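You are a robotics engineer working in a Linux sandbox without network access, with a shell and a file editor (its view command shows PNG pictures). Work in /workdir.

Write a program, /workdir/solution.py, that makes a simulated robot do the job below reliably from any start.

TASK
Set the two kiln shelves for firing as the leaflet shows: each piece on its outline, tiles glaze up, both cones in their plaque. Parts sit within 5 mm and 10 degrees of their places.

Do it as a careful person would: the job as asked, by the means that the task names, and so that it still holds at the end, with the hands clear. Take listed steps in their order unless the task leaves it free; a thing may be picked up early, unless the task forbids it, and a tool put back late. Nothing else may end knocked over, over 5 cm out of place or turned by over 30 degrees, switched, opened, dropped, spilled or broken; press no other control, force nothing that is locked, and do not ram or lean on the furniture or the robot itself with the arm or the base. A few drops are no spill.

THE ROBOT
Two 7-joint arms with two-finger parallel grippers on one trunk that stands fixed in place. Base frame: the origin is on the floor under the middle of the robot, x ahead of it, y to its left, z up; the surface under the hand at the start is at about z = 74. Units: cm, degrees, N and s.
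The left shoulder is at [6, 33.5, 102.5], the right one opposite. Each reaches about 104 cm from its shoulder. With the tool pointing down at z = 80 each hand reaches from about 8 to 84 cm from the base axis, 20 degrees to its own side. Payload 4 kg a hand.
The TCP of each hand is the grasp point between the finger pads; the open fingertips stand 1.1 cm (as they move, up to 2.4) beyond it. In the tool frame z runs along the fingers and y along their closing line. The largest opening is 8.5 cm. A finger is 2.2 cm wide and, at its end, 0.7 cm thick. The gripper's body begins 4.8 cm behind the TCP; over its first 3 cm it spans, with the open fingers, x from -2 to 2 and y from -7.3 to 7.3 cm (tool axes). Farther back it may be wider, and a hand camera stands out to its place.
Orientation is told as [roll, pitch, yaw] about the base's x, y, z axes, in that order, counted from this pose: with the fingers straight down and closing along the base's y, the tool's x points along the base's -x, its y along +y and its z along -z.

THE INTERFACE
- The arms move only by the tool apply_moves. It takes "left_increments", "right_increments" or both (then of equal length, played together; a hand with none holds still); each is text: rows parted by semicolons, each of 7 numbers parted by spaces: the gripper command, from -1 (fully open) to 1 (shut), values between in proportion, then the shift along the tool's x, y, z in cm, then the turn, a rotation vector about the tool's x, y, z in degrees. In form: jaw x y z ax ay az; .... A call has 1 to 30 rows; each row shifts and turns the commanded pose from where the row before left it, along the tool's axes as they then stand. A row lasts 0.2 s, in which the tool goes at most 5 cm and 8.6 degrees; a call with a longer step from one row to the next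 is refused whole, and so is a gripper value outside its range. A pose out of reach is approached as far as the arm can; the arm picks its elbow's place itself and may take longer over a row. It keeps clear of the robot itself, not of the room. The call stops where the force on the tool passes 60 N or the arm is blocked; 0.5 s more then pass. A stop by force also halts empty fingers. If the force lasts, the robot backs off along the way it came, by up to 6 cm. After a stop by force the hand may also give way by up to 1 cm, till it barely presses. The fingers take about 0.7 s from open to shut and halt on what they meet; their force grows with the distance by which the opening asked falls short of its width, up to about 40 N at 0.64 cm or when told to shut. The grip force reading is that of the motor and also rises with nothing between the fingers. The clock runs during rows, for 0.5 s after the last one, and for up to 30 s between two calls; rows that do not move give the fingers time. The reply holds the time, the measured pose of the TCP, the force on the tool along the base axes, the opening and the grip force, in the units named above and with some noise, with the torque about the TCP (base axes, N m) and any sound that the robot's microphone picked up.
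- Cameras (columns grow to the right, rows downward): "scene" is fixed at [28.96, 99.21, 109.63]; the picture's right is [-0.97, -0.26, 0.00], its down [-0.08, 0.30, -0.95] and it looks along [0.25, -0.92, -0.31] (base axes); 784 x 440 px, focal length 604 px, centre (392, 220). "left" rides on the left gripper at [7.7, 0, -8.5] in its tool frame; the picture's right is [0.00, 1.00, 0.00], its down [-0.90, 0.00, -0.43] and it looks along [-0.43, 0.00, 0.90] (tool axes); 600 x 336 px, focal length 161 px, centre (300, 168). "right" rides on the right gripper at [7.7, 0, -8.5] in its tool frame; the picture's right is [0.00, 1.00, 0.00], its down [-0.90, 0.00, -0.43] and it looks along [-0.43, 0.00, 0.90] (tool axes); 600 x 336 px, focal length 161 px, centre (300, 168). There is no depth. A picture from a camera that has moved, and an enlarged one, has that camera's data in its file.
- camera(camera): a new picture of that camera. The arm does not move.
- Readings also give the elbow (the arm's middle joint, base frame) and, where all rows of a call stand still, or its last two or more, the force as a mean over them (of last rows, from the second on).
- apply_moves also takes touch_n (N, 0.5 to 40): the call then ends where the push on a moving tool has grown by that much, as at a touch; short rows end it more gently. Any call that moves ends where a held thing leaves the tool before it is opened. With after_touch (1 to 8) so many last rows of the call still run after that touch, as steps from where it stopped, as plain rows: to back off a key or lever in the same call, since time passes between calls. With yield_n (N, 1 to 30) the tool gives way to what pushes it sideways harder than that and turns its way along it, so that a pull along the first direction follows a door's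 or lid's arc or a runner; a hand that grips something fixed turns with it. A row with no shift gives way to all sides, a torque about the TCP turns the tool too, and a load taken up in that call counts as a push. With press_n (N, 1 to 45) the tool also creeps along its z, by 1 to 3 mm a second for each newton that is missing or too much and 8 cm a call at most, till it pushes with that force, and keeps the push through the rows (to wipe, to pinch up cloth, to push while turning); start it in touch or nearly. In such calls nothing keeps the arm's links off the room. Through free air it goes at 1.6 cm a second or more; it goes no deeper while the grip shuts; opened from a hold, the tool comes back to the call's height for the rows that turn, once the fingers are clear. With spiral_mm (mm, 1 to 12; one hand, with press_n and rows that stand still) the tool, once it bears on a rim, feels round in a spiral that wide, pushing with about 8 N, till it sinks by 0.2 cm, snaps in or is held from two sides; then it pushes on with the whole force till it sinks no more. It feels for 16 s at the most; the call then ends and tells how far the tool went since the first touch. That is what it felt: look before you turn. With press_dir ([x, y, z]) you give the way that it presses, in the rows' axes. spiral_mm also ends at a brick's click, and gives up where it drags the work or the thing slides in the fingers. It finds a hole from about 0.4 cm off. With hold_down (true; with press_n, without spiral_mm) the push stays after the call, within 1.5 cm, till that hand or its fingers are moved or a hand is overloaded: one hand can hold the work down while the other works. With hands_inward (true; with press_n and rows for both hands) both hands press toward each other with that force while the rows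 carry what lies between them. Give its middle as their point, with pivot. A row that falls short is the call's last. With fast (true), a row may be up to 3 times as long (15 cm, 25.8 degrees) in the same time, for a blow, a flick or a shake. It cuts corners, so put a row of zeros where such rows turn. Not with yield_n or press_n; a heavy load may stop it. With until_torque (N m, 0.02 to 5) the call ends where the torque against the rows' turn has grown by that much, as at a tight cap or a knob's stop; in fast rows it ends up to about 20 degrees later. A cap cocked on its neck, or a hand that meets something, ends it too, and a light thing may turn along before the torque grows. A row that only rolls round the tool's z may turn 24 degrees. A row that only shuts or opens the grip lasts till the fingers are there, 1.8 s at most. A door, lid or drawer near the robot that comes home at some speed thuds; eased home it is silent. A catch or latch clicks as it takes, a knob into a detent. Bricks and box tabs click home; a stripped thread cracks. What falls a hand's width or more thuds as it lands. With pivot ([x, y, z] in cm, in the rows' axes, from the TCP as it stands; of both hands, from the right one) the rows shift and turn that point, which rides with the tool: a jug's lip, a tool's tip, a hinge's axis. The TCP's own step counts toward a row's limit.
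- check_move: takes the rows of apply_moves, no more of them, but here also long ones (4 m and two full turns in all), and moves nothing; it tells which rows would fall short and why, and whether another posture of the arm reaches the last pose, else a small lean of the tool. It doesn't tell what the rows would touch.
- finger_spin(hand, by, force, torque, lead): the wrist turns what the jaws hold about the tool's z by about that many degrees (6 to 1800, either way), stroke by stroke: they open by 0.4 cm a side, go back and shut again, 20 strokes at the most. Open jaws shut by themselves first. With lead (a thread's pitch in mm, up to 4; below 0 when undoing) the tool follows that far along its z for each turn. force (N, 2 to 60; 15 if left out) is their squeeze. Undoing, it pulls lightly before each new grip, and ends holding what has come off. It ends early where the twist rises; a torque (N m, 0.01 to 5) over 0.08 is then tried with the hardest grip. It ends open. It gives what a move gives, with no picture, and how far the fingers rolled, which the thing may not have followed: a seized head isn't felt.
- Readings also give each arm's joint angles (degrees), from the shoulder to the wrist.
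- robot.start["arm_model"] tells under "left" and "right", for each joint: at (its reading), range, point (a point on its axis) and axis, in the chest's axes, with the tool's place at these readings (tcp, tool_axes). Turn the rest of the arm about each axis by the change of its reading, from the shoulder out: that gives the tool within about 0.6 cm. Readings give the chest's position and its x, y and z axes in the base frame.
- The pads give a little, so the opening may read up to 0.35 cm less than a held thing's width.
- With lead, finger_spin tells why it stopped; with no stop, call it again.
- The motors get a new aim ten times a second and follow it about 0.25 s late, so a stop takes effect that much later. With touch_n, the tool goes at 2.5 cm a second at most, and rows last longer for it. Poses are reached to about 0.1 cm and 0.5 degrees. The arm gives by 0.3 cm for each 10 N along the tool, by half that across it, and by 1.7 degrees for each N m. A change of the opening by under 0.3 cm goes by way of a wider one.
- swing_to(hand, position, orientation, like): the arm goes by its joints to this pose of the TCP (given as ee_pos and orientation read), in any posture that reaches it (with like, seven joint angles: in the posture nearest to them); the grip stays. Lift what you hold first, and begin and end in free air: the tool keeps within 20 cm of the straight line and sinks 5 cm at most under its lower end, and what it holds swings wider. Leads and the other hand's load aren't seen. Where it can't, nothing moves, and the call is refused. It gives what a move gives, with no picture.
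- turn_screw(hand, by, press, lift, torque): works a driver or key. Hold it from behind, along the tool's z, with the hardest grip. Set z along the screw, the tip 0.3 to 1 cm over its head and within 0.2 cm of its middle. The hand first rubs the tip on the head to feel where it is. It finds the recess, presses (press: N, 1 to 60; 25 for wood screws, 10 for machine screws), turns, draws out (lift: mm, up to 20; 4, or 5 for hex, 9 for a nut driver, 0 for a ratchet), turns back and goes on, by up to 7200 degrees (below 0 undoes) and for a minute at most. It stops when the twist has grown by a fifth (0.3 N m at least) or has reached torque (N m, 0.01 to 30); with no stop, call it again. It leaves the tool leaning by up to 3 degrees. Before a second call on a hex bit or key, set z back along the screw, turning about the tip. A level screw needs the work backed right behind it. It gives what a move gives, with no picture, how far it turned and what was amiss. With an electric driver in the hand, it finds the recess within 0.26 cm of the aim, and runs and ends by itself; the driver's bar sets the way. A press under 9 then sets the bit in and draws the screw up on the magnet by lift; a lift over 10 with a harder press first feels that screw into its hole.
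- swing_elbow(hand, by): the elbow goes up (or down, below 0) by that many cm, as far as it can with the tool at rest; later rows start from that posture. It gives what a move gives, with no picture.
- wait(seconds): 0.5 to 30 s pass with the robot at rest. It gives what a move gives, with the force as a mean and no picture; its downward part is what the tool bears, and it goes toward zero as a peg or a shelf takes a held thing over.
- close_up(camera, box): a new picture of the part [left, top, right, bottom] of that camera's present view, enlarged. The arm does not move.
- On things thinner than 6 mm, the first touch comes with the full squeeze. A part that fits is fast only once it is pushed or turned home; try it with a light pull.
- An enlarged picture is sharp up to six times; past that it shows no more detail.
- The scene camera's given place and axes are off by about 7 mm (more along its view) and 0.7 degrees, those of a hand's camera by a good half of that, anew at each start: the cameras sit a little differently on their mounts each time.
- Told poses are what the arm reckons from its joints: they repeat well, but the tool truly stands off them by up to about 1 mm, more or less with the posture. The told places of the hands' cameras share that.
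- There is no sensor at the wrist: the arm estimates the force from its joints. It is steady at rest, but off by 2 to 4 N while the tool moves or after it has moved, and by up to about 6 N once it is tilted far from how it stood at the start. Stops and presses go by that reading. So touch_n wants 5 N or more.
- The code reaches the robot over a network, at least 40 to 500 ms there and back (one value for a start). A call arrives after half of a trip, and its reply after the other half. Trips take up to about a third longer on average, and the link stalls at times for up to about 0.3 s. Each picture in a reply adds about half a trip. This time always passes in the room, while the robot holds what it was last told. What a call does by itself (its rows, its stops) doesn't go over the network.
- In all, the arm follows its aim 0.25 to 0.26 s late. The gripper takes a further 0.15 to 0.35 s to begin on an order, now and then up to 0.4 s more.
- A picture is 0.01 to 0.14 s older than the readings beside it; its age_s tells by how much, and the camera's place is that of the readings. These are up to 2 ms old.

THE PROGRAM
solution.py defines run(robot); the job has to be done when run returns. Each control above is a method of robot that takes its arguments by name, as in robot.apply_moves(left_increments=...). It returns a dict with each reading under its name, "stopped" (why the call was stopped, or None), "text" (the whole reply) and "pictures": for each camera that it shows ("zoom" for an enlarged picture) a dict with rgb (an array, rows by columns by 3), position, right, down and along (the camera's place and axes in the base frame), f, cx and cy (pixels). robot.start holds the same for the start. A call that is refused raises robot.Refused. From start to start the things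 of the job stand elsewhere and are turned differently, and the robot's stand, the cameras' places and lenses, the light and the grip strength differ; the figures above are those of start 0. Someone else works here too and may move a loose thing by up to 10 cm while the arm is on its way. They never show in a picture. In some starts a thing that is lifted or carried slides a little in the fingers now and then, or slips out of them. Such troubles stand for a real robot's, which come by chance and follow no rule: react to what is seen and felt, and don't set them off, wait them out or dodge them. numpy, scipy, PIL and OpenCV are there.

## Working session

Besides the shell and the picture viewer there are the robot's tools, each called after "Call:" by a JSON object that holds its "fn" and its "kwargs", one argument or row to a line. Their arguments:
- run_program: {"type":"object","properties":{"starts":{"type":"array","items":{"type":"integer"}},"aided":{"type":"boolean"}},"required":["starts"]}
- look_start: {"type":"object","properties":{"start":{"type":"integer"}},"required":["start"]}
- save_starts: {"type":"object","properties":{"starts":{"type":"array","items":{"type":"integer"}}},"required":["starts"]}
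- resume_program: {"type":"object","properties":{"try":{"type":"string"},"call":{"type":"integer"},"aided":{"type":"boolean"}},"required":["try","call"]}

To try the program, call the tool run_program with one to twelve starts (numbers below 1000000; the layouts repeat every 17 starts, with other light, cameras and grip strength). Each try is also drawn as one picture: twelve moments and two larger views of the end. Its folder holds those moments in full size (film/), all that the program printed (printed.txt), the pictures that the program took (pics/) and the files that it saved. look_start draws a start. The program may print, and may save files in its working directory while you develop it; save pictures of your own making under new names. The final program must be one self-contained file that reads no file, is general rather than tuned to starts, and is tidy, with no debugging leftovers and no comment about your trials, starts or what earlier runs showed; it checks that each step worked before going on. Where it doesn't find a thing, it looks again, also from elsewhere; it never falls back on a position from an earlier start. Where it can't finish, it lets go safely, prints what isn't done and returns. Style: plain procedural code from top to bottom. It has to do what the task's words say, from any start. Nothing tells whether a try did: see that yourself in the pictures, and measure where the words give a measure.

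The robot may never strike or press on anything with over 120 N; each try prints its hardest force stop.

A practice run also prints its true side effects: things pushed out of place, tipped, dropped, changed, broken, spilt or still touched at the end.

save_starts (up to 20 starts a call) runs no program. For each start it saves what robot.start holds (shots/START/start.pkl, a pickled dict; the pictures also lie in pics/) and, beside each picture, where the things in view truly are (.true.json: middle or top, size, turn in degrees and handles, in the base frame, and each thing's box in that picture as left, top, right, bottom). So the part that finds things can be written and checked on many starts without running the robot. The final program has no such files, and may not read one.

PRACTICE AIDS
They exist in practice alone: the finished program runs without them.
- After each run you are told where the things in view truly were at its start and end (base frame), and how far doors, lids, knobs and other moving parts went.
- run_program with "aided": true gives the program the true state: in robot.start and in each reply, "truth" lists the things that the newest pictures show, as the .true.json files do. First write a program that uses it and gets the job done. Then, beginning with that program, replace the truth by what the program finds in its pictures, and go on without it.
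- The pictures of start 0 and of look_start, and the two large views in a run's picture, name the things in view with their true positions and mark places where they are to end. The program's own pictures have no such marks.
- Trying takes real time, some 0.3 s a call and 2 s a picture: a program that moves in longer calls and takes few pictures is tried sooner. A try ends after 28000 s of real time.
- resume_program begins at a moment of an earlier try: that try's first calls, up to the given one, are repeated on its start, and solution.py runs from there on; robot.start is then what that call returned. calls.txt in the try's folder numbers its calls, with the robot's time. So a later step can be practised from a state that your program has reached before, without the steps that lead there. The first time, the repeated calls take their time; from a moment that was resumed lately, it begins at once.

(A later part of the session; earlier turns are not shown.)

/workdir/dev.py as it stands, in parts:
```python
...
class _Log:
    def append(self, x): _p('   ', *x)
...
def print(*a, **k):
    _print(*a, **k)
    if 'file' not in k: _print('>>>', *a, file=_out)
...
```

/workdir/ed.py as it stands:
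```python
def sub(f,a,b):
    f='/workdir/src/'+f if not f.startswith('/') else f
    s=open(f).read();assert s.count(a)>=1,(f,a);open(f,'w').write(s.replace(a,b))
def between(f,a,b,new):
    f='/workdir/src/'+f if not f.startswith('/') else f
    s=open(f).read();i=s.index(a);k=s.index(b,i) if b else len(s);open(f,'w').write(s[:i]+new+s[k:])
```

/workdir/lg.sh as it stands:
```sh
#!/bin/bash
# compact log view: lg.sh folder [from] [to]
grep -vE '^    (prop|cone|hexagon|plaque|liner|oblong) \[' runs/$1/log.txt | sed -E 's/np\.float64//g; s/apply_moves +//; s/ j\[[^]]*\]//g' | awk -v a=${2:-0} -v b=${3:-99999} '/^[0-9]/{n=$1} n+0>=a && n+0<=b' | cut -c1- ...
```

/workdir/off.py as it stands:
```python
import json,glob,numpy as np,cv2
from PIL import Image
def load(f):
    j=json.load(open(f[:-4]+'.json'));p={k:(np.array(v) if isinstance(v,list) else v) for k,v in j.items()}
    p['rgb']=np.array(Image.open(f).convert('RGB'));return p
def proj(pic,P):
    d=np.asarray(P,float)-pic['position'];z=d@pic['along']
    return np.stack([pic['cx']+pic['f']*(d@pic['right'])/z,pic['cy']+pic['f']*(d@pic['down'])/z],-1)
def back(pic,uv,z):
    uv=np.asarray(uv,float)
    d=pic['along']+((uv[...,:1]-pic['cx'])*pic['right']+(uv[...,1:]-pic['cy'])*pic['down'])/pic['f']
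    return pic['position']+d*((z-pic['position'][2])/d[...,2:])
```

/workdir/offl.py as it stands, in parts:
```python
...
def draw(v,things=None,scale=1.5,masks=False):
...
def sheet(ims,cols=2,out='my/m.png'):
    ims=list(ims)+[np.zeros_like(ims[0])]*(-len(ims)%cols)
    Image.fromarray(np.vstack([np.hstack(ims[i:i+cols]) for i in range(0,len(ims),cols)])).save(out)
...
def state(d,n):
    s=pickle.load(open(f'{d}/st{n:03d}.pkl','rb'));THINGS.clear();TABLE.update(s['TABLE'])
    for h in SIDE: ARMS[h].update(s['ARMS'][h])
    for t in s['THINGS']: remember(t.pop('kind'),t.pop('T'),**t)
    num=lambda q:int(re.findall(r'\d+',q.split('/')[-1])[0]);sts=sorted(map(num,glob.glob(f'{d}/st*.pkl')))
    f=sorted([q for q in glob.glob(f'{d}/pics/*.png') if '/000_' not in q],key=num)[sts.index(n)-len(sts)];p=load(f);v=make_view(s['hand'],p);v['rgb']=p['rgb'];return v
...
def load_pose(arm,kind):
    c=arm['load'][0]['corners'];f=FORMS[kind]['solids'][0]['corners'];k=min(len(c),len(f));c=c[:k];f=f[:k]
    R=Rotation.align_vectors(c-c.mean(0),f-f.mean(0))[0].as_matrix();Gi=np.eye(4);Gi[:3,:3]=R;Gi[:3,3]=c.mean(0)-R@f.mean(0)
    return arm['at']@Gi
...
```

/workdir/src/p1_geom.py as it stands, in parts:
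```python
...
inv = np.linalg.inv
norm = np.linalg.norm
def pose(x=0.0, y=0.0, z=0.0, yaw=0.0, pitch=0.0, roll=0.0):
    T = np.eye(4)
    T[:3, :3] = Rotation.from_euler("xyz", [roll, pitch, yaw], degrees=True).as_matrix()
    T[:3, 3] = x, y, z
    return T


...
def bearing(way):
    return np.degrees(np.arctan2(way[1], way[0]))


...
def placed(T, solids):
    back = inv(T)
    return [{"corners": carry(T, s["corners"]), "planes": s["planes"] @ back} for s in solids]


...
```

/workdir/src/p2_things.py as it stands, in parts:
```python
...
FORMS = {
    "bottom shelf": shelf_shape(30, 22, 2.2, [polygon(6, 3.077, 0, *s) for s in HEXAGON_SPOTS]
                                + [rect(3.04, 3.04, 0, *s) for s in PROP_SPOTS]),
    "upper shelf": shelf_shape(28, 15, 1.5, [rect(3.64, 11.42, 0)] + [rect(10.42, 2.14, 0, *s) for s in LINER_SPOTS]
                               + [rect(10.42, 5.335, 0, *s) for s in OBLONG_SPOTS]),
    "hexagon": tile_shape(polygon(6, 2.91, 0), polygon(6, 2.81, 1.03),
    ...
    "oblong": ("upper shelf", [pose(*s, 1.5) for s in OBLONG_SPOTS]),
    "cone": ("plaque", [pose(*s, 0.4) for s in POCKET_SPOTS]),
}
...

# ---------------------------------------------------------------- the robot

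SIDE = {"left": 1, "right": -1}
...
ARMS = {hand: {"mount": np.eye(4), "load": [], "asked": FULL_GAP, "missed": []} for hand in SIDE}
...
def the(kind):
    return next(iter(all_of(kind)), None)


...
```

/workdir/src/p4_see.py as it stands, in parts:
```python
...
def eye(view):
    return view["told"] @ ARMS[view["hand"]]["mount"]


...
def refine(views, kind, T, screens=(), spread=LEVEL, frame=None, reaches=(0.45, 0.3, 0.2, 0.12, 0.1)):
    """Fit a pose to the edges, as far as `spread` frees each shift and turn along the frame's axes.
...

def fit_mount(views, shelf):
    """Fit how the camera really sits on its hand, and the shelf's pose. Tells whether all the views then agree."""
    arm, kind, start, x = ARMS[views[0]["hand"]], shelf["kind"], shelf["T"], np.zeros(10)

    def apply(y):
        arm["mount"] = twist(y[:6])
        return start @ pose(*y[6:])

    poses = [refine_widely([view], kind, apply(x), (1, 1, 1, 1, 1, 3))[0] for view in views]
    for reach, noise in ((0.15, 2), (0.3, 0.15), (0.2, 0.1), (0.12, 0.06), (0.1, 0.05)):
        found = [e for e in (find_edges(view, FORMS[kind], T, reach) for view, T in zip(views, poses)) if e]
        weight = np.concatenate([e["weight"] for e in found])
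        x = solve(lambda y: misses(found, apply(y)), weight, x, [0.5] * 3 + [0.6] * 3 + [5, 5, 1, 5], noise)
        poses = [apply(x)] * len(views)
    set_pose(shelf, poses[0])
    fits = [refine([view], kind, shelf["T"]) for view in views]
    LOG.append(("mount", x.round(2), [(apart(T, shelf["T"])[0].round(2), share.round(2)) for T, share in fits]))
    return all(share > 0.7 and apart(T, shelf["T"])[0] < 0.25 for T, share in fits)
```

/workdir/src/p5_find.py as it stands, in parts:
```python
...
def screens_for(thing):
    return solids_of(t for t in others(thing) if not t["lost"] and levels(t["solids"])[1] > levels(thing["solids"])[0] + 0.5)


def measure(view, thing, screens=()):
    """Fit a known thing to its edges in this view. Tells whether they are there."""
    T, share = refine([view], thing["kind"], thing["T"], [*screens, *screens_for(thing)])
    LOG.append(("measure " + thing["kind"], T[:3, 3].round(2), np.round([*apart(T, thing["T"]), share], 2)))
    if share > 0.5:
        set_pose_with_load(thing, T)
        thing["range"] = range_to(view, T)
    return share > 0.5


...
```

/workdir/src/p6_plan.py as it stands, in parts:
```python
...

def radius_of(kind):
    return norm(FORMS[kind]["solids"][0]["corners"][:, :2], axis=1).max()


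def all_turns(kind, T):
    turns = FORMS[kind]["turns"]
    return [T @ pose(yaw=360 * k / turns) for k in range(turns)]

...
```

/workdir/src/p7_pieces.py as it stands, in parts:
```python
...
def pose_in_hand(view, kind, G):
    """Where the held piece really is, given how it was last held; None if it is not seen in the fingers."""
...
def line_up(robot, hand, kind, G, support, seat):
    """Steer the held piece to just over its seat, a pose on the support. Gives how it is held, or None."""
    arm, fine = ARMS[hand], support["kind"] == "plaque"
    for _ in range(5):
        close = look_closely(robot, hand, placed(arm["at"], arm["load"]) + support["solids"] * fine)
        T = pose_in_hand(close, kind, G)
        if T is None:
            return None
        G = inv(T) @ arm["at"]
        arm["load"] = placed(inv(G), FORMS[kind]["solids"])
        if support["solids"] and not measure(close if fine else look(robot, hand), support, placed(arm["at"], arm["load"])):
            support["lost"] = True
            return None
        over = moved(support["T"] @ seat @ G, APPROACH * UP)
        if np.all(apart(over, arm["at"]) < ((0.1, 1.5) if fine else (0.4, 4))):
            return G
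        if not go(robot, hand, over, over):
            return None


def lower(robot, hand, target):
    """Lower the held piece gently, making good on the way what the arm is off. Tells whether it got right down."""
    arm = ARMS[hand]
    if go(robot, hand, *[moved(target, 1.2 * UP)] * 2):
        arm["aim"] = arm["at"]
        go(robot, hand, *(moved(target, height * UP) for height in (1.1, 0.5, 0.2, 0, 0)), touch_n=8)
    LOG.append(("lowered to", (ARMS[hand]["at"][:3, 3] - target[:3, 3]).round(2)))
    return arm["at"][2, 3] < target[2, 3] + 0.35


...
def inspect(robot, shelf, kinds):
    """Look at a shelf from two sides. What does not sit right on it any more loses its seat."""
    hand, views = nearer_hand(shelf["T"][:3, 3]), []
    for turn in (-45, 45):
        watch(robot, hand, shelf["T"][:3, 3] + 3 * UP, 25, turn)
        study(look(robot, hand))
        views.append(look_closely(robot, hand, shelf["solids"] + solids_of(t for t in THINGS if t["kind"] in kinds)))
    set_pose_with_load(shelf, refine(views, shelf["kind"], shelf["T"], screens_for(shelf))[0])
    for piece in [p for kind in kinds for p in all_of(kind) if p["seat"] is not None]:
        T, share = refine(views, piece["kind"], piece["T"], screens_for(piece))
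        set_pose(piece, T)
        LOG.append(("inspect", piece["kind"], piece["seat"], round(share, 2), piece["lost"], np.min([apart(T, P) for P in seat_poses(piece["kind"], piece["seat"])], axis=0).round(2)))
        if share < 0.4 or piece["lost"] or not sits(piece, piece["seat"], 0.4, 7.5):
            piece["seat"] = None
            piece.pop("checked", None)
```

```bash
cd /workdir && ./lg.sh 020_start0 356 440 190
```

```text
356 swing_elbow  573.3  
357 579.5 right n26 [34.04, -21.16, 83.93] [0.1, -0.2, 119.8] gap 3.56 F[1.6, 1.2, -0.5]  
358 camera right   
359 close_up right   
    cone turns [(0.99), (0.43), (0.82), (0.49)]
    measure cone [ 33.84 -21.11  73.88] [0.   0.   0.99]
  plan 0.03s cone 1 ('right', [33.8, -21.1, 73.9], [0.0, 0.0, 3.5, 0.0, -0.0, 0.0], 1.4, [55.3, -14.5, 83.1], (4.5), [])
360 583.9 right n6 [33.81, -21.12, 77.4] [0.1, -0.2, 120.3] gap 3.56 F[0.8, 0.6, 0.4]  
361 585.7 right n3 [33.81, -21.12, 77.42] [0.1, -0.2, 120.3] gap 2.20 F[0.7, 0.9, 0.6]  
362 589.4 right n15 [55.35, -14.49, 88.29] [0.0, 0.0, -179.5] gap 2.20 F[1.6, 0.2, -1.0]  
363 close_up right   
    in hand cone [ 0.13  0.01  0.01 -0.02  0.03 -0.  ] 1.0
    measure plaque [ 58.11 -14.43  82.66] [0.07 0.23 0.83]
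364 590.6 right n2 [55.17, -14.41, 87.72] [0.0, 0.1, -179.5] gap 2.20 F[1.4, 0.3, 0.1]  
365 592.0 right n5 [55.2, -14.38, 87.49] [0.0, 0.1, -179.5] gap 2.20 F[1.4, -1.4, 0.9] stopped in row 4 (right hand): the force on the tool changed by as much as was asked; the commanded pos
    lowered to [0.02 0.06 0.95]
366 593.6 right n5 [55.18, -14.47, 88.27] [0.1, -0.3, -179.9] gap 2.20 F[0.6, -0.1, -1.5]  
367 close_up right   
    in hand cone [ 0.    0.    0.01 -0.02 -0.    0.01] 0.91
    measure plaque [ 58.14 -14.46  82.66] [0.05 0.03 0.77]
368 594.8 right n2 [55.19, -14.49, 88.39] [0.0, -0.3, -179.9] gap 2.20 F[1.1, 0.6, 0.1]  
369 close_up right   
    in hand cone [-0.01  0.    0.01 -0.03  0.    0.02] 0.99
    measure plaque [ 58.15 -14.43  82.66] [0.03 0.01 0.79]
370 596.0 right n2 [55.18, -14.48, 87.75] [0.1, -0.3, -179.9] gap 2.20 F[0.1, 0.3, -0.9]  
371 597.4 right n5 [55.38, -14.41, 87.53] [-0.1, 0.2, -179.4] gap 2.20 F[1.4, -1.1, 2.6] stopped in row 4 (right hand): the force on the tool changed by as much as was asked; the commanded p
    lowered to [0.14 0.03 0.97]
372 599.0 right n5 [55.15, -14.44, 88.33] [-0.1, 0.2, -179.9] gap 2.20 F[1.6, -0.8, -0.9]  
373 close_up right   
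    in hand cone [-0.    0.    0.01 -0.02  0.   -0.  ] 0.98
    measure plaque [ 58.12 -14.43  82.66] [0.03 0.07 0.8 ]
374 600.2 right n2 [55.16, -14.44, 88.32] [-0.1, 0.2, -179.9] gap 2.20 F[1.1, -0.5, -0.8]  
375 close_up right   
    in hand cone [ 0.   -0.    0.01 -0.02  0.    0.  ] 0.98
    measure plaque [ 58.13 -14.43  82.66] [0.01 0.04 0.8 ]
376 601.4 right n2 [55.17, -14.44, 88.31] [-0.4, -0.5, -179.9] gap 2.20 F[1.7, -0.4, -0.1]  
377 close_up right   
    in hand cone [-0.    0.    0.01 -0.02  0.03  0.03] 0.98
    measure plaque [ 58.14 -14.44  82.66] [0.02 0.17 0.75]
378 602.6 right n2 [55.19, -14.43, 88.41] [0.1, -0.3, -179.4] gap 2.20 F[1.2, 0.6, -0.6]  
379 close_up right   
    in hand cone [-0.01 -0.    0.01  0.01  0.01 -0.01] 0.95
    measure plaque [ 58.13 -14.44  82.66] [0.01 0.07 0.83]
380 603.8 right n2 [55.18, -14.43, 88.39] [0.1, -0.3, -179.4] gap 2.20 F[1.0, 0.2, -1.5]  
381 close_up right   
    in hand cone [-0.   -0.    0.01  0.01  0.01 -0.01] 0.96
    measure plaque [ 58.13 -14.44  82.66] [0.01 0.01 0.83]
382 605.0 right n2 [55.23, -14.47, 88.35] [-0.1, 0.1, -179.9] gap 2.20 F[1.2, 0.6, -0.5]  
383 608.5 right n14 [33.97, 15.01, 79.39] [-0.2, 0.3, -120.1] gap 2.20 F[0.4, 1.4, -0.6]  
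384 609.9 right n1 [34.01, 14.98, 77.42] [-0.2, 0.2, -120.1] gap 2.20 F[1.7, -0.3, 0.1]  
385 611.7 right n3 [34.0, 14.99, 77.42] [0.1, -0.1, -120.2] gap 2.76 F[1.7, 0.9, -0.6]  
386 612.9 right n3 [33.98, 15.02, 84.0] [0.1, -0.1, -120.1] gap 2.76 F[2.9, 1.2, 0.2]  
  plan 0.03s cone 2 ('right', [34.0, 15.0, 73.9], [0.0, 0.0, 3.5, 0.0, -0.0, 0.0], 1.4, [55.3, -14.5, 83.1], (2.6), [])
  plan 0.04s cone 2 ('right', [34.0, 15.0, 73.9], [0.0, 0.0, 3.5, 0.0, -0.0, 0.0], 1.4, [55.3, -14.5, 83.1], (2.6), [])
387 615.0 right n5 [33.99, 15.03, 83.85] [0.1, -0.1, -120.1] gap 3.56 F[1.2, 0.6, 1.8]  
388 camera right   
    measure cone [34.   15.12 73.88] [0.12 1.1  0.99]
389 close_up right   
    cone turns [(1.0), (0.48), (0.81), (0.45)]
    measure cone [34.   15.1  73.88] [0.   0.01 1.  ]
  plan 0.02s cone 1 ('right', [34.0, 15.1, 73.9], [0.0, 0.0, 3.5, 0.0, -0.0, 0.0], 1.4, [55.3, -14.5, 83.1], (2.6), [])
390 619.3 right n6 [34.0, 15.09, 77.35] [-0.2, 0.1, -120.2] gap 3.56 F[1.6, 0.0, 0.3]  
391 621.1 right n3 [34.01, 15.1, 77.36] [-0.2, 0.1, -120.2] gap 2.20 F[0.8, 0.1, 0.4]  
392 624.7 right n14 [55.33, -14.46, 88.3] [0.0, 0.1, -179.7] gap 2.20 F[1.1, -0.2, 0.4]  
393 close_up right   
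    in hand cone [ 0.04  0.01  0.01 -0.04  0.02  0.02] 0.99
    measure plaque [ 58.14 -14.45  82.66] [0.01 0.02 0.78]
394 625.9 right n2 [55.26, -14.44, 87.73] [0.0, 0.1, -179.6] gap 2.20 F[1.2, -0.9, 1.2]  
395 627.4 right n5 [55.41, -14.4, 87.46] [0.0, 0.2, -179.6] gap 2.20 F[2.0, 0.3, 1.6] stopped in row 4 (right hand): the force on the tool changed by as much as was asked; the commanded pose
    lowered to [0.11 0.05 0.92]
396 629.0 right n5 [55.17, -14.49, 88.34] [0.1, -0.2, -179.6] gap 2.20 F[1.9, -0.3, 0.2]  
397 close_up right   
    in hand cone [-0.    0.    0.   -0.02  0.02 -0.  ] 0.93
    measure plaque [ 58.15 -14.44  82.66] [0.01 0.08 0.76]
398 630.2 right n2 [55.31, -14.42, 88.34] [0.1, -0.2, -179.6] gap 2.20 F[0.8, -0.4, -0.6]  
399 close_up right   
    in hand cone [-0.01  0.    0.   -0.03  0.03  0.02] 0.94
    measure plaque [ 58.14 -14.46  82.66] [0.03 0.1  0.83]
400 631.4 right n2 [55.3, -14.52, 88.32] [-0.4, -0.3, -179.6] gap 2.20 F[2.2, 0.6, 0.1]  
401 close_up right   
    in hand cone [-0.   -0.    0.01 -0.02  0.02 -0.01] 0.99
    measure plaque [ 58.13 -14.42  82.66] [0.05 0.02 0.77]
402 632.6 right n2 [55.26, -14.5, 87.7] [-0.4, -0.3, -179.6] gap 2.20 F[1.7, 0.7, -1.5]  
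403 634.0 right n5 [55.4, -14.36, 87.46] [0.0, 0.1, 179.9] gap 2.20 F[0.7, -0.2, 0.9] stopped in row 4 (right hand): the force on the tool changed by as much as was asked; the commanded pose
    lowered to [0.08 0.06 0.91]
404 635.6 right n5 [55.27, -14.46, 88.34] [0.0, -0.1, -179.6] gap 2.20 F[0.6, 0.2, 0.2]  
405 close_up right   
    in hand cone [ 0.    0.    0.01 -0.   -0.01 -0.01] 0.93
    measure plaque [ 58.14 -14.45  82.66] [0.03 0.03 0.74]
406 636.8 right n2 [55.28, -14.46, 88.35] [0.0, -0.1, -179.6] gap 2.20 F[1.2, 0.2, 0.2]  
407 close_up right   
    in hand cone [ 0.    0.    0.   -0.02 -0.02  0.01] 0.98
    measure plaque [ 58.14 -14.44  82.66] [0.01 0.1  0.76]
408 638.0 right n2 [55.28, -14.46, 88.35] [0.0, -0.1, -179.6] gap 2.20 F[1.4, 0.2, 0.2]  
409 close_up right   
    in hand cone [-0.    0.    0.   -0.02 -0.02  0.01] 0.97
    measure plaque [ 58.14 -14.44  82.66] [0.   0.02 0.77]
410 639.2 right n2 [55.28, -14.46, 88.35] [0.0, -0.1, -179.6] gap 2.20 F[1.3, 0.5, 0.6]  
411 close_up right   
    in hand cone [-0.    0.    0.   -0.01 -0.02  0.01] 0.97
    measure plaque [ 58.15 -14.44  82.66] [0.   0.03 0.78]
412 640.4 right n2 [55.28, -14.46, 88.35] [0.0, -0.1, -179.6] gap 2.20 F[1.2, 0.6, 0.5]  
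413 close_up right   
    in hand cone [-0.    0.    0.   -0.01 -0.02  0.01] 0.98
    measure plaque [ 58.14 -14.44  82.66] [0.   0.03 0.78]
414 641.6 right n2 [55.28, -14.46, 88.35] [0.0, -0.1, -179.6] gap 2.20 F[1.5, 0.7, 0.5]  
415 645.0 right n14 [34.08, 15.02, 79.45] [-0.1, 0.0, -120.3] gap 2.20 F[1.0, -0.2, -0.6]  
416 646.5 right n1 [34.03, 15.06, 77.42] [-0.1, 0.0, -119.8] gap 2.20 F[2.8, -0.2, 0.4]  
417 648.1 right n3 [34.05, 15.06, 77.43] [-0.1, 0.0, -119.8] gap 2.76 F[2.4, -0.4, 0.9]  
418 649.3 right n3 [33.97, 15.04, 83.99] [-0.1, 0.1, -119.8] gap 2.76 F[1.0, -0.8, -1.2]  
  plan 0.03s cone 2 ('right', [34.0, 15.0, 73.9], [0.0, 0.0, 3.5, 0.0, -0.0, 0.0], 1.4, [55.3, -14.5, 83.1], (2.7), [])
  plan 0.03s cone 2 ('right', [34.0, 15.0, 73.9], [0.0, 0.0, 3.5, 0.0, -0.0, 0.0], 1.4, [55.3, -14.5, 83.1], (2.7), [])
419 651.3 right n5 [34.01, 15.03, 83.86] [-0.1, 0.0, -120.3] gap 3.56 F[2.8, 0.1, 0.0]  
420 camera right   
    measure cone [34.02 15.13 73.88] [0.14 0.4  0.98]
421 close_up right   
    cone turns [(1.0), (0.36), (0.84), (0.31)]
    measure cone [34.03 15.13 73.88] [0. 0. 1.]
  plan 0.03s cone 1 ('right', [34.0, 15.1, 73.9], [0.0, 0.0, 3.5, 0.0, -0.0, 0.0], 1.4, [55.3, -14.5, 83.1], (2.7), [])
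422 655.7 right n6 [34.09, 15.14, 77.37] [-0.1, 0.0, -120.3] gap 3.56 F[2.4, 0.2, 1.5]  
423 657.3 right n3 [34.1, 15.14, 77.38] [-0.1, 0.0, -119.8] gap 2.20 F[2.3, 0.4, 1.2]  
424 660.8 right n14 [55.27, -14.44, 88.32] [0.3, 0.0, -179.8] gap 2.20 F[2.0, -0.3, -0.2]  
425 close_up right   
    in hand cone [-0.03  0.02  0.01 -0.02  0.01  0.04] 0.97
    measure plaque [ 58.16 -14.44  82.66] [0.01 0.09 0.77]
426 662.0 right n2 [55.36, -14.43, 88.35] [-0.2, -0.1, -179.7] gap 2.20 F[1.0, -0.5, -1.0]  
427 close_up right   
    in hand cone [-0.   -0.    0.   -0.01  0.03  0.01] 1.0
    measure plaque [ 58.14 -14.45  82.66] [0.02 0.01 0.8 ]
428 663.1 right n2 [55.35, -14.44, 87.76] [-0.2, -0.1, -179.7] gap 2.20 F[1.7, -0.3, -0.3]  
429 664.8 right n5 [55.39, -14.46, 86.66] [0.2, 0.1, -179.7] gap 2.20 F[1.5, -0.7, 4.2]  
    lowered to [ 0.01 -0.01  0.11]
430 666.2 right n3 [55.39, -14.47, 86.57] [0.2, 0.1, -179.7] gap 2.76 F[2.5, 0.5, -0.1]  
431 667.4 right n3 [55.41, -14.47, 93.07] [0.2, 0.1, -179.7] gap 2.76 F[2.2, 0.6, -0.3]  
432 camera right   
    measure cone [ 55.22 -14.46  83.06] [0.12 0.77 0.94]
433 close_up right   
    cone turns [(0.99), (0.44), (0.86), (0.49)]
    measure cone [ 55.22 -14.47  83.06] [0.   0.01 0.99]
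    measure plaque [ 58.14 -14.59  82.66] [0.14 0.42 0.6 ]
    seat cone 0 [0.16 0.22]
  plan 0.02s cone 1 ('left', [45.0, 43.6, 73.9], [-0.7, 0.0, 3.7, 0.0, 22.0, 0.0], 1.4, [60.9, -14.6, 83.1], (11.6), [])
  plan 0.02s cone 1 ('left', [45.0, 43.6, 73.9], [-0.7, 0.0, 3.7, 0.0, 22.0, 0.0], 1.4, [60.9, -14.6, 83.1], (11.6), [])
434 672.0 right n16 [33.94, -58.02, 97.81] [0.0, 0.1, 179.9] gap 2.76 F[2.3, 1.2, -0.5]  
435 676.0 left n15 [44.74, 44.18, 84.12] [0.1, 22.1, 110.9] gap 3.56 F[-0.6, 0.2, -0.5]  
436 camera left   
    measure cone [44.89 43.59 73.88] [0.1  5.71 0.53]
437 close_up left   
    cone turns [(0.81), (0.57), (0.68), (0.38)]
    measure cone [44.78 43.56 73.88] [0.   0.09 0.82]
  plan 0.01s cone 1 ('left', [44.8, 43.6, 73.9], [-0.7, 0.0, 3.7, 0.0, 22.0, 0.0], 1.4, [60.9, -14.6, 83.1], (11.0), [])
438 678.4 left n6 [44.42, 44.16, 84.12] [0.2, 22.0, 125.2] gap 3.56 F[0.4, 0.4, -1.8]  
439 camera left   
440 close_up left   
    cone turns [(0.76), (0.54), (0.66), (0.49)]
    measure cone [44.78 43.63 73.88] [0.01 0.34 0.76]
  plan 0.02s cone 1 ('left', [44.8, 43.6, 73.9], [-0.7, 0.0, 3.7, 0.0, 22.0, 0.0], 1.4, [60.9, -14.6, 83.1], (9.8), [])
```

```bash
cd /workdir && ./lg.sh 020_start0 441 520 150 | grep -v "cone turns\|close_up\|camera"; grep -h -o '{"name": "[a-z ]*\(plaque\|cone\)"[^}]*}' shots/*/pics/*scene.true.json | head -4
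cat > t8.py <<'E'
from offl import *
ims=[]
for n in (363,393,427,489):
    v=state('runs/020_start0',n);a=ARMS[v['hand']]
    T=load_pose(a,'cone');T=pose_in_hand(v,'cone',inv(T)@a['at'])
    ims.append(draw(v,[the('plaque'),{'kind':'cone','T':T}],1.3))
sheet(ims,2)
E
python3 t8.py
```

```text
441 682.6 left n6 [44.28, 44.21, 77.59] [-0.2, 22.2, 127.3] gap 3.56 F[-0.7, -0.2, -0.9]  
442 684.5 left n3 [44.29, 44.21, 77.6] [-0.2, 22.2, 127.3] gap 2.20 F[-0.6, -0.5, -0.6]  
443 689.3 left n19 [60.52, -14.61, 88.42] [-0.3, 22.0, 179.9] gap 2.20 F[0.2, 0.1, -0.9]  
    in hand cone [ 0.01 -0.14 -0.   -0.01  0.02  0.08] 0.84
    measure plaque [ 58.26 -14.58  82.66] [0.12 0.39 0.92]
445 690.5 left n2 [60.51, -14.62, 88.43] [-0.3, 22.0, -179.6] gap 2.20 F[-0.5, -0.1, -0.7]  
    in hand cone [ 0.   -0.01  0.   -0.01  0.01  0.04] 0.81
    measure plaque [ 58.27 -14.63  82.66] [0.05 0.34 0.87]
447 691.7 left n2 [60.56, -14.74, 88.43] [0.3, 22.1, -178.9] gap 2.20 F[-0.5, -0.1, -1.4]  
    in hand cone [-0.   -0.    0.    0.    0.01  0.1 ] 0.89
    measure plaque [ 58.28 -14.54  82.66] [0.09 1.19 0.81]
449 692.9 left n2 [60.51, -14.66, 88.54] [0.3, 22.1, -179.9] gap 2.20 F[0.1, -1.1, -0.6]  
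    in hand cone [-0.01  0.    0.    0.    0.01  0.07] 0.82
    measure plaque [ 58.28 -14.45  82.66] [0.09 0.7  0.96]
451 694.1 left n2 [60.41, -14.65, 88.55] [0.2, 22.1, 179.2] gap 2.20 F[-0.3, -1.5, -0.2]  
    in hand cone [ 0.   -0.   -0.   -0.01  0.01  0.03] 0.83
    measure plaque [ 58.31 -14.42  82.66] [0.04 0.33 0.98]
453 695.3 left n2 [60.43, -14.61, 88.53] [0.2, 22.0, 178.7] gap 2.20 F[0.2, 0.1, -0.7]  
454 698.8 left n14 [33.42, -20.58, 79.65] [0.0, 21.7, 149.8] gap 2.20 F[-0.5, -0.4, -0.1]  
455 700.2 left n1 [33.38, -20.61, 77.62] [0.0, 21.7, 149.8] gap 2.20 F[0.2, -0.8, 0.1]  
456 701.8 left n3 [33.38, -20.61, 77.62] [0.0, 21.7, 149.8] gap 2.76 F[-0.2, -0.5, -0.1]  
457 703.0 left n3 [33.42, -20.64, 84.23] [0.0, 21.8, 149.8] gap 2.76 F[0.6, 0.8, -1.1]  
  plan 0.02s cone 1 ('left', [34.0, -21.0, 73.9], [-0.7, 0.0, 3.7, 0.0, 22.0, 0.0], 1.4, [61.1, -14.5, 83.1], (5.1), [])
  plan 0.02s cone 1 ('left', [34.0, -21.0, 73.9], [-0.7, 0.0, 3.7, 0.0, 22.0, 0.0], 1.4, [61.1, -14.5, 83.1], (5.1), [])
458 swing_elbow  704.7  
459 706.7 left n5 [33.43, -20.67, 84.06] [0.0, 21.8, 150.3] gap 3.56 F[-0.5, 0.5, 0.4]  
    measure cone [ 34.09 -20.9   73.88] [0.13 0.69 0.75]
    measure cone [ 34.09 -20.95  73.88] [0.   0.01 0.96]
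  plan 0.02s cone 1 ('left', [34.1, -20.9, 73.9], [-0.7, 0.0, 3.7, 0.0, 22.0, 0.0], 1.4, [61.1, -14.5, 83.1], (5.4), [])
462 711.0 left n6 [33.52, -20.6, 77.58] [0.0, 21.8, 148.6] gap 3.56 F[0.0, 0.1, 0.7]  
463 712.8 left n3 [33.53, -20.6, 77.6] [0.0, 21.9, 148.6] gap 2.20 F[-0.2, -0.1, 0.7]  
464 716.3 left n14 [60.41, -14.43, 88.55] [0.3, 22.2, 178.4] gap 2.20 F[0.2, 0.1, -0.6]  
    in hand cone [-0.13 -0.13 -0.    0.03  0.06  0.13] 0.86
    measure plaque [ 58.28 -14.43  82.66] [0.03 0.04 0.97]
466 717.8 left n2 [60.45, -14.62, 88.1] [0.4, 22.2, 178.4] gap 2.20 F[-0.7, -1.0, -0.9]  
467 719.5 left n5 [60.64, -14.66, 87.41] [0.1, 21.9, 178.9] gap 2.20 F[0.3, -0.2, -1.4] stopped in row 5 (left hand): the force on the tool changed by
    lowered to [ 0.12 -0.03  0.59]
468 721.1 left n5 [60.54, -14.59, 88.72] [0.1, 21.9, 178.4] gap 2.20 F[-0.6, 0.7, -1.2]  
    in hand cone [ 0.   -0.01 -0.    0.03  0.05  0.13] 0.83
    measure plaque [ 58.46 -14.51  82.66] [0.19 0.46 0.88]
470 722.3 left n2 [60.7, -14.72, 88.65] [0.1, 21.8, 178.4] gap 2.20 F[-0.7, -0.8, -0.8]  
    in hand cone [-0.   -0.   -0.    0.03  0.03  0.11] 0.8
    measure plaque [ 58.47 -14.52  82.66] [0.01 0.07 0.89]
472 723.5 left n2 [60.7, -14.73, 88.68] [0.1, 21.9, 178.4] gap 2.20 F[-0.3, -1.0, -0.8]  
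    in hand cone [ 0.   -0.   -0.    0.03  0.02  0.1 ] 0.82
    measure plaque [ 58.47 -14.51  82.66] [0.01 0.04 0.87]
474 724.7 left n2 [60.7, -14.73, 88.67] [0.1, 21.9, 178.4] gap 2.20 F[-0.8, -0.8, -0.7]  
    in hand cone [ 0.   -0.01 -0.    0.03  0.02  0.1 ] 0.81
    measure plaque [ 58.47 -14.51  82.66] [0.01 0.05 0.89]
476 725.9 left n2 [60.76, -14.78, 88.6] [0.6, 22.0, 178.6] gap 2.20 F[-0.2, -0.8, -1.0]  
    in hand cone [-0.01  0.01 -0.    0.03  0.01  0.13] 0.91
    measure plaque [ 58.46 -14.49  82.66] [0.03 0.05 0.99]
478 727.0 left n2 [60.7, -14.69, 88.6] [0.6, 22.0, 178.6] gap 2.20 F[-0.2, -0.5, -0.4]  
479 730.5 left n14 [33.36, -20.61, 79.58] [0.2, 21.9, 149.9] gap 2.20 F[0.5, 0.7, -1.0]  
480 731.9 left n1 [33.41, -20.6, 77.6] [0.1, 21.8, 149.9] gap 2.20 F[0.2, -0.2, 0.6]  
481 733.5 left n3 [33.41, -20.61, 77.63] [0.1, 21.8, 149.9] gap 2.76 F[0.1, 0.0, 0.5]  
482 734.7 left n3 [33.39, -20.67, 84.14] [0.2, 21.9, 149.9] gap 2.76 F[0.5, -1.0, -0.2]  
  plan 0.02s cone 1 ('left', [34.0, -21.0, 73.9], [-0.7, 0.0, 3.7, 0.0, 22.0, 0.0], 1.4, [61.3, -14.6, 83.1], (5.2), [])
  plan 0.02s cone 1 ('left', [34.0, -21.0, 73.9], [-0.7, 0.0, 3.7, 0.0, 22.0, 0.0], 1.4, [61.3, -14.6, 83.1], (5.2), [])
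483 736.6 left n5 [33.4, -20.67, 84.12] [0.1, 21.9, 149.9] gap 3.56 F[0.3, -0.6, 0.4]  
    measure cone [ 34.02 -20.87  73.88] [0.13 1.77 0.74]
    measure cone [ 34.02 -20.92  73.88] [0.   0.01 0.96]
  plan 0.02s cone 1 ('left', [34.0, -20.9, 73.9], [-0.7, 0.0, 3.7, 0.0, 22.0, 0.0], 1.4, [61.3, -14.6, 83.1], (5.3), [])
486 740.9 left n6 [33.42, -20.56, 77.6] [-0.2, 22.2, 149.3] gap 3.56 F[-1.3, -0.2, 0.8]  
487 742.7 left n3 [33.43, -20.55, 77.6] [-0.3, 22.2, 149.3] gap 2.20 F[-1.4, -0.1, 0.8]  
488 746.3 left n14 [60.65, -14.56, 88.58] [0.2, 22.1, 177.6] gap 2.20 F[0.3, -0.9, -0.1]  
    in hand cone [-0.11 -0.13 -0.01 -0.01  0.04  0.07] 0.83
    measure plaque [ 58.47 -14.49  82.66] [0.01 0.06 0.95]
490 747.5 left n2 [60.68, -14.72, 88.03] [0.2, 22.0, 178.1] gap 2.20 F[-0.6, 0.3, 1.0]  
491 749.2 left n5 [60.71, -14.73, 86.87] [-0.4, 22.0, 177.9] gap 2.20 F[0.0, 0.2, 2.0]  
    lowered to [ 0.02 -0.02  0.07]
492 750.8 left n3 [60.69, -14.73, 86.78] [-0.4, 22.0, 177.9] gap 2.76 F[0.3, -0.1, 0.2]  
493 752.0 left n3 [60.75, -14.63, 93.26] [-0.3, 22.0, 178.0] gap 2.76 F[0.0, -0.1, 0.5]  
    measure cone [ 61.4  -14.68  83.06] [0.15 0.16 0.97]
    measure cone [ 61.39 -14.7   83.06] [0.   0.   0.99]
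    measure plaque [ 58.56 -14.49  82.66] [0.09 0.19 0.55]
    seat cone 1 [0.11 1.39]
496 757.6 left n21 [34.2, 58.1, 97.82] [0.1, 0.1, 179.9] gap 2.76 F[0.3, -0.1, 0.7]  
497 761.4 right n15 [53.65, -12.46, 99.77] [0.1, 12.2, 154.9] gap 8.53 F[2.7, 0.0, 0.4]  
500 766.0 right n17 [55.92, -18.94, 99.82] [0.0, 12.1, -115.1] gap 8.53 F[1.5, -0.2, -0.1]  
    inspect plaque 0 0.75 False [0.49 2.73]
    inspect liner 0 0.77 False [0.1 0.4]
    inspect liner 1 0.84 False [0.17 0.21]
    inspect oblong 0 0.96 False [0.07 0.3 ]
    inspect oblong 1 0.87 False [0.05 0.24]
    inspect cone 0 0.92 False [0.05 1.03]
    inspect cone 1 0.92 False [0.04 0.25]
  plan 0.07s plaque 1 ('right', [58.4, -14.7, 82.7], [-0.0, -0.0, 2.6, 180.0, -0.0, 0.0], 0.6, [58.0, -14.6, 82.7], (11.0), [])
  plan 0.07s plaque 1 ('right', [58.4, -14.7, 82.7], [-0.0, -0.0, 2.6, 180.0, -0.0, 0.0], 0.6, [58.0, -14.6, 82.7], (11.0), [])
503 769.8 right n11 [53.75, -16.33, 94.27] [0.2, 12.1, -160.3] gap 8.53 F[2.0, 0.2, -0.8]  
    measure plaque [ 58.44 -14.67  82.66] [0.01 0.2  0.95]
    measure upper shelf [ 57.96 -14.56  81.16] [0.01 0.04 0.85]
    seat plaque 0 [0.49 2.57]
  plan 0.06s plaque 1 ('right', [58.4, -14.7, 82.7], [-0.0, -0.0, 2.6, 180.0, -0.0, 0.0], 0.6, [58.0, -14.6, 82.7], (11.0), [])
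  plan 0.07s plaque 1 ('right', [58.4, -14.7, 82.7], [-0.0, -0.0, 2.6, 180.0, -0.0, 0.0], 0.6, [58.0, -14.6, 82.7], (11.0), [])
506 773.3 right n8 [58.44, -14.66, 91.71] [-0.2, 0.1, 178.2] gap 4.84 F[1.1, -0.5, 0.1]  
    measure plaque [ 58.44 -14.64  82.66] [0.03 0.1  0.99]
  plan 0.06s plaque 1 ('right', [58.4, -14.6, 82.7], [-0.0, -0.0, 2.6, 180.0, -0.0, 0.0], 0.6, [58.0, -14.6, 82.7], (8.8), [])
509 777.8 right n6 [58.45, -14.68, 85.21] [-0.2, 0.1, 178.2] gap 4.04 F[2.8, 0.6, 1.3]  
510 779.4 right n3 [58.45, -14.66, 85.22] [-0.2, 0.1, 178.2] gap 3.40 F[2.9, 0.9, 0.0]  
511 781.7 right n8 [57.96, -14.55, 87.06] [0.4, 0.0, -179.6] gap 3.40 F[3.3, -0.1, -1.3]  
    in hand plaque [ 0.02  0.02 -0.04 -0.   -0.07  0.06] 0.79
    measure upper shelf [ 57.97 -14.55  81.16] [0.01 0.03 0.94]
514 783.5 right n2 [57.96, -14.48, 86.32] [-0.1, -0.2, -179.0] gap 3.40 F[0.9, 1.3, -1.2]  
515 785.1 right n5 [57.9, -14.56, 85.25] [0.2, 0.4, -179.5] gap 3.40 F[2.2, 0.3, 0.8]  
    lowered to [-0.05 -0.03  0.08]
516 786.7 right n3 [57.9, -14.56, 85.26] [0.2, 0.4, -179.5] gap 4.04 F[2.8, 0.8, 0.5]  
517 787.9 right n3 [57.92, -14.59, 91.77] [0.2, 0.4, -179.5] gap 4.04 F[3.0, 1.2, 0.4]  
    measure plaque [ 57.89 -14.55  82.66] [0.08 0.37 0.92]
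    measure upper shelf [ 57.93 -14.54  81.16] [0.04 0.02 0.8 ]
    seat plaque 0 [0.04 0.35]
520 791.0 right n9 [53.62, -12.54, 99.86] [-0.1, 12.0, 155.0] gap 8.53 F[1.6, 0.5, -0.4]  
```

View /workdir/my/m.png

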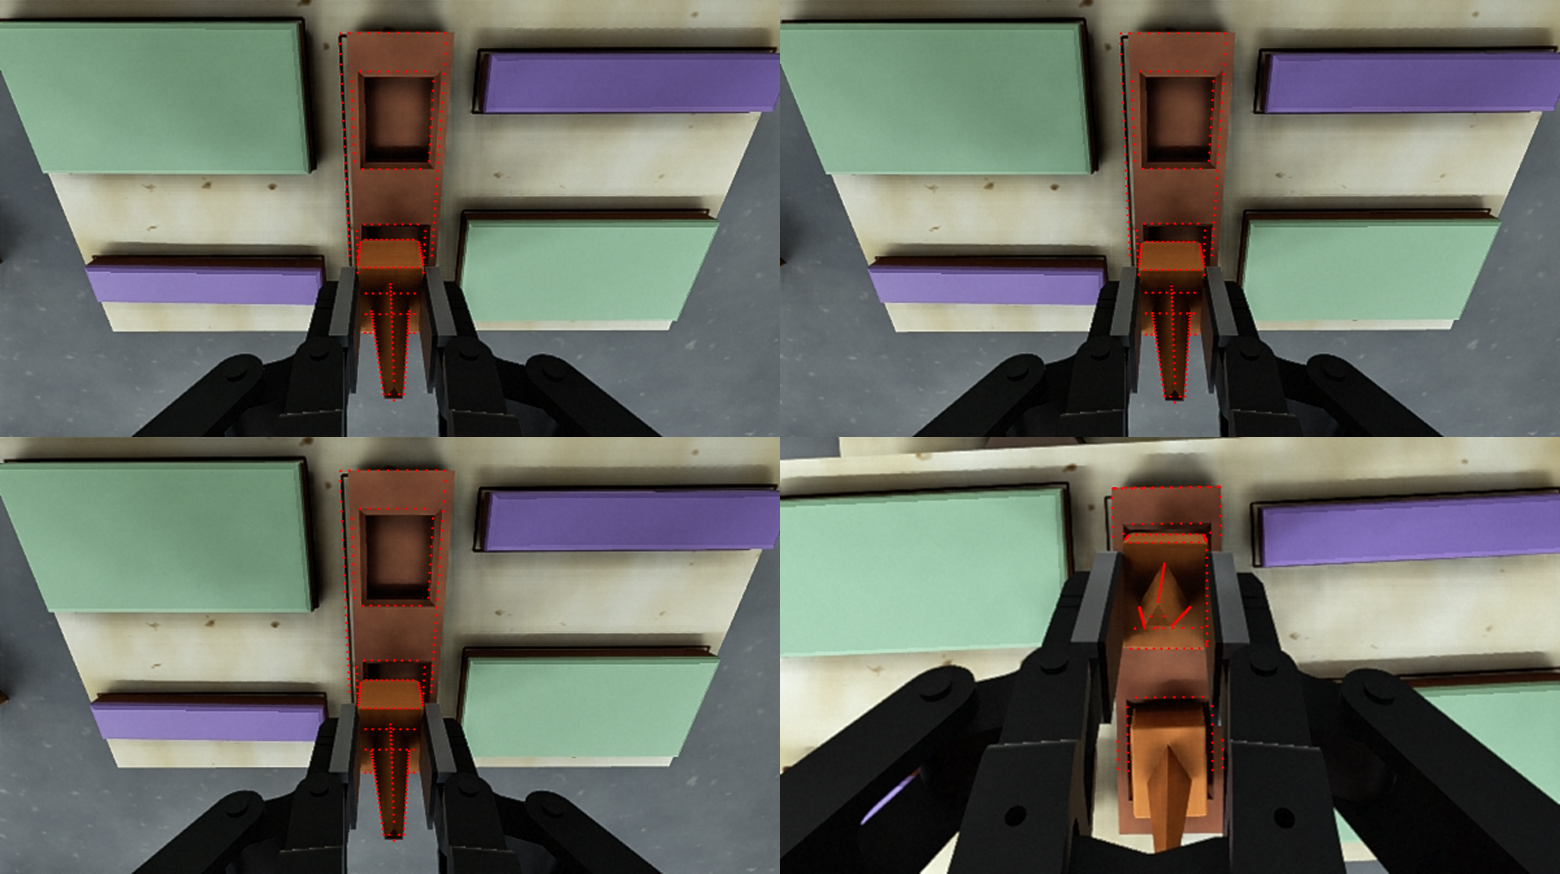

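```bash
cd /workdir && grep -h -o '{"name": "[a-z ]*\(plaque\|cone\)[a-z ]*"[^}]*}' shots/*/pics/*.true.json | cut -c1-170 | awk '!s[substr($0,1,18)]++' ; grep "lowered to" runs/020_start0/log.txt | tr -d '\n'; python3 - <<'E'
from ed import *
sub('p4_see.py','def fit_mount','''def refine_finely(views, kind, T, screens=()):
    """A level fit that does not rest on a wrong edge close beside the right one."""
    best = first = refine(views, kind, T, screens)
    for x, y in ((0, 0.2), (0, -0.2), (0.2, 0), (-0.2, 0), (0.2, 0.2), (0.2, -0.2), (-0.2, 0.2), (-0.2, -0.2)):
        if 0.3 < best[1] < 0.94:
            best = max(best, refine(views, kind, first[0] @ pose(x, y), screens, reaches=(0.12, 0.1, 0.1)), key=lambda fit: fit[1])
    return best


def fit_mount''')
E
cat > t8.py <<'E'
from offl import *
import subprocess
d='runs/020_start0'
for n in (363,367,369,373,393,397,425,427,433,444,446,448,450,452,465,469,489,495):
    v=state(d,n);a=ARMS[v['hand']];p=the('plaque')
    scr=placed(a['at'],a['load'])+screens_for(p)
    t=time.time();A=refine([v],'plaque',p['T'],scr);B=refine_finely([v],'plaque',p['T'],scr)
    print(n,v['hand'],*[(T[:2,3].round(2).tolist(),round(float(bearing(T[:,0])),1),round(float(s),2)) for T,s in (A,B)],round(time.time()-t,2))
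E
python3 t8.py
```

```text
    lowered to [-0.03  0.02  0.05]    lowered to [0.09 0.03 0.06]    lowered to [-0.    0.05  0.  ]    lowered to [0.05 0.08 0.09]    lowered to [ 0.02  0.07 -0.01]    lowered to [-0.01  0.03 -0.01]    lowered to [-0.03 -0.04  0.06]    lowered to [0.05 0.09 0.14]    lowered to [0.01 0.   0.02]    lowered to [-0.01  0.03 -0.  ]    lowered to [ 0.03 -0.01 -0.01]    lowered to [-0.01 -0.03  0.01]    lowered to [ 0.04 -0.08  0.09]    lowered to [-0.02 -0.03  0.04]    lowered to [ 0.02 -0.1   0.08]    lowered to [ 0.   -0.01  0.14]    lowered to [-0.01  0.01 -0.04]    lowered to [ 0.02 -0.05  0.1 ]    lowered to [0.03 0.01 0.03]    lowered to [0.02 0.06 0.95]    lowered to [0.14 0.03 0.97]    lowered to [0.11 0.05 0.92]    lowered to [0.08 0.06 0.91]    lowered to [ 0.01 -0.01  0.11]    lowered to [ 0.12 -0.03  0.59]    lowered to [ 0.02 -0.02  0.07]    lowered to [-0.05 -0.03  0.08]363 right ([58.11, -14.43], -179.7, 0.83) ([58.11, -14.71], -179.7, 0.91) 0.07
367 right ([58.14, -14.46], -179.7, 0.77) ([58.15, -14.73], -179.6, 0.88) 0.07
369 right ([58.15, -14.43], -179.7, 0.79) ([58.16, -14.7], -179.7, 0.88) 0.07
373 right ([58.12, -14.43], -179.8, 0.8) ([58.12, -14.69], -179.7, 0.89) 0.07
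393 right ([58.14, -14.45], -179.7, 0.78) ([58.14, -14.72], -179.7, 0.88) 0.07
397 right ([58.15, -14.44], -179.8, 0.76) ([58.15, -14.71], -179.7, 0.89) 0.07
425 right ([58.16, -14.44], -179.7, 0.77) ([58.16, -14.71], -179.7, 0.9) 0.07
427 right ([58.15, -14.45], -179.7, 0.78) ([58.15, -14.72], -179.7, 0.89) 0.07
433 right ([58.11, -14.54], 179.1, 0.95) ([58.11, -14.54], 179.1, 0.95) 0.02
444 left ([58.26, -14.58], -179.8, 0.92) ([58.26, -14.58], -179.8, 0.92) 0.06
446 left ([58.27, -14.63], -179.4, 0.87) ([58.27, -14.63], -179.4, 0.87) 0.06
448 left ([58.28, -14.54], 179.4, 0.8) ([58.28, -14.54], 179.4, 0.8) 0.06
450 left ([58.28, -14.45], 178.7, 0.96) ([58.28, -14.45], 178.7, 0.96) 0.02
452 left ([58.31, -14.42], 178.4, 0.98) ([58.31, -14.42], 178.4, 0.98) 0.02
465 left ([58.29, -14.43], 178.4, 0.99) ([58.29, -14.43], 178.4, 0.99) 0.02
469 left ([58.46, -14.51], 177.9, 0.87) ([58.46, -14.51], 177.9, 0.87) 0.06
489 left ([58.47, -14.49], 177.9, 0.95) ([58.47, -14.49], 177.9, 0.95) 0.02
495 left ([58.58, -14.52], 177.3, 0.96) ([58.58, -14.52], 177.3, 0.96) 0.02
```

```bash
cd /workdir && python3 - <<'E'
from ed import *
between('p4_see.py','def refine_finely','def fit_mount','''def refine_finely(views, kind, T, screens=()):
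    """A level fit that does not rest on a wrong edge close beside the right one."""
    best = refine(views, kind, T, screens)
    turn = np.degrees(0.2 / radius_of(kind))
    for _ in range(2):
        around = best[0]
        for x, y, yaw in np.vstack([np.eye(3), -np.eye(3)]) * [0.2, 0.2, turn] if 0.3 < best[1] < 0.96 else ():
            fit = refine(views, kind, around @ pose(x, y, 0, yaw), screens, reaches=(0.12, 0.1, 0.1))
            best = fit if fit[1] > best[1] + 0.01 else best
        if best[0] is around:
            break
    return best


''')
sub('p6_plan.py','''def radius_of(kind):
    return norm(FORMS[kind]["solids"][0]["corners"][:, :2], axis=1).max()


''','')
sub('p2_things.py','''# ---------------------------------------------------------------- the robot
''','''
def radius_of(kind):
    return norm(FORMS[kind]["solids"][0]["corners"][:, :2], axis=1).max()


# ---------------------------------------------------------------- the robot
''')
sub('p5_find.py','T, share = refine([view], thing["kind"], thing["T"], [*screens','T, share = refine_finely([view], thing["kind"], thing["T"], [*screens')
sub('p7_pieces.py','T, share = refine(views, piece["kind"]','T, share = refine_finely(views, piece["kind"]')
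sub('p7_pieces.py','refine(views, shelf["kind"]','refine_finely(views, shelf["kind"]')
sub('p7_pieces.py','((0.1, 1.5) if fine else (0.4, 4))','(0.4, 4)')
sub('p2_things.py','pose(*s, 0.4) for s in POCKET','pose(*s, 0.52) for s in POCKET')
sub('p7_pieces.py','target[2, 3] + 0.35','target[2, 3] + 0.3')
E
python3 t8.py; grep -h -o '{"name": "[a-z ]*"' shots/*/pics/*.true.json | sort | uniq -c;  grep -h -o '{"name": "witness cone"[^}]*}' shots/*/pics/*.true.json | head -2
```

```text
363 right ([58.11, -14.43], -179.7, 0.83) ([58.11, -14.71], -179.7, 0.91) 0.09
367 right ([58.14, -14.46], -179.7, 0.77) ([58.15, -14.73], -179.6, 0.88) 0.11
369 right ([58.15, -14.43], -179.7, 0.79) ([58.16, -14.7], -179.7, 0.88) 0.1
373 right ([58.12, -14.43], -179.8, 0.8) ([58.12, -14.69], -179.7, 0.89) 0.09
393 right ([58.14, -14.45], -179.7, 0.78) ([58.14, -14.72], -179.7, 0.88) 0.09
397 right ([58.15, -14.44], -179.8, 0.76) ([58.15, -14.71], -179.7, 0.89) 0.1
425 right ([58.16, -14.44], -179.7, 0.77) ([58.16, -14.71], -179.7, 0.9) 0.09
427 right ([58.15, -14.45], -179.7, 0.78) ([58.15, -14.72], -179.7, 0.89) 0.09
433 right ([58.11, -14.54], 179.1, 0.95) ([58.11, -14.54], 179.1, 0.95) 0.06
444 left ([58.26, -14.58], -179.8, 0.92) ([58.26, -14.58], -179.8, 0.92) 0.04
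446 left ([58.27, -14.63], -179.4, 0.87) ([58.27, -14.63], -179.4, 0.87) 0.05
448 left ([58.28, -14.54], 179.4, 0.8) ([58.29, -14.49], 178.8, 0.89) 0.08
450 left ([58.28, -14.45], 178.7, 0.96) ([58.28, -14.45], 178.7, 0.96) 0.02
452 left ([58.31, -14.42], 178.4, 0.98) ([58.31, -14.42], 178.4, 0.98) 0.02
465 left ([58.29, -14.43], 178.4, 0.99) ([58.29, -14.43], 178.4, 0.99) 0.02
469 left ([58.46, -14.51], 177.9, 0.87) ([58.46, -14.51], 177.9, 0.88) 0.08
489 left ([58.47, -14.49], 177.9, 0.95) ([58.47, -14.49], 177.8, 0.97) 0.05
495 left ([58.58, -14.52], 177.3, 0.96) ([58.58, -14.52], 177.3, 0.96) 0.06
    111 {"name": "bottom shelf"
    444 {"name": "shelf prop"
    111 {"name": "short liner"
    888 {"name": "small hexagon"
    111 {"name": "small oblong"
    111 {"name": "upper shelf"
```

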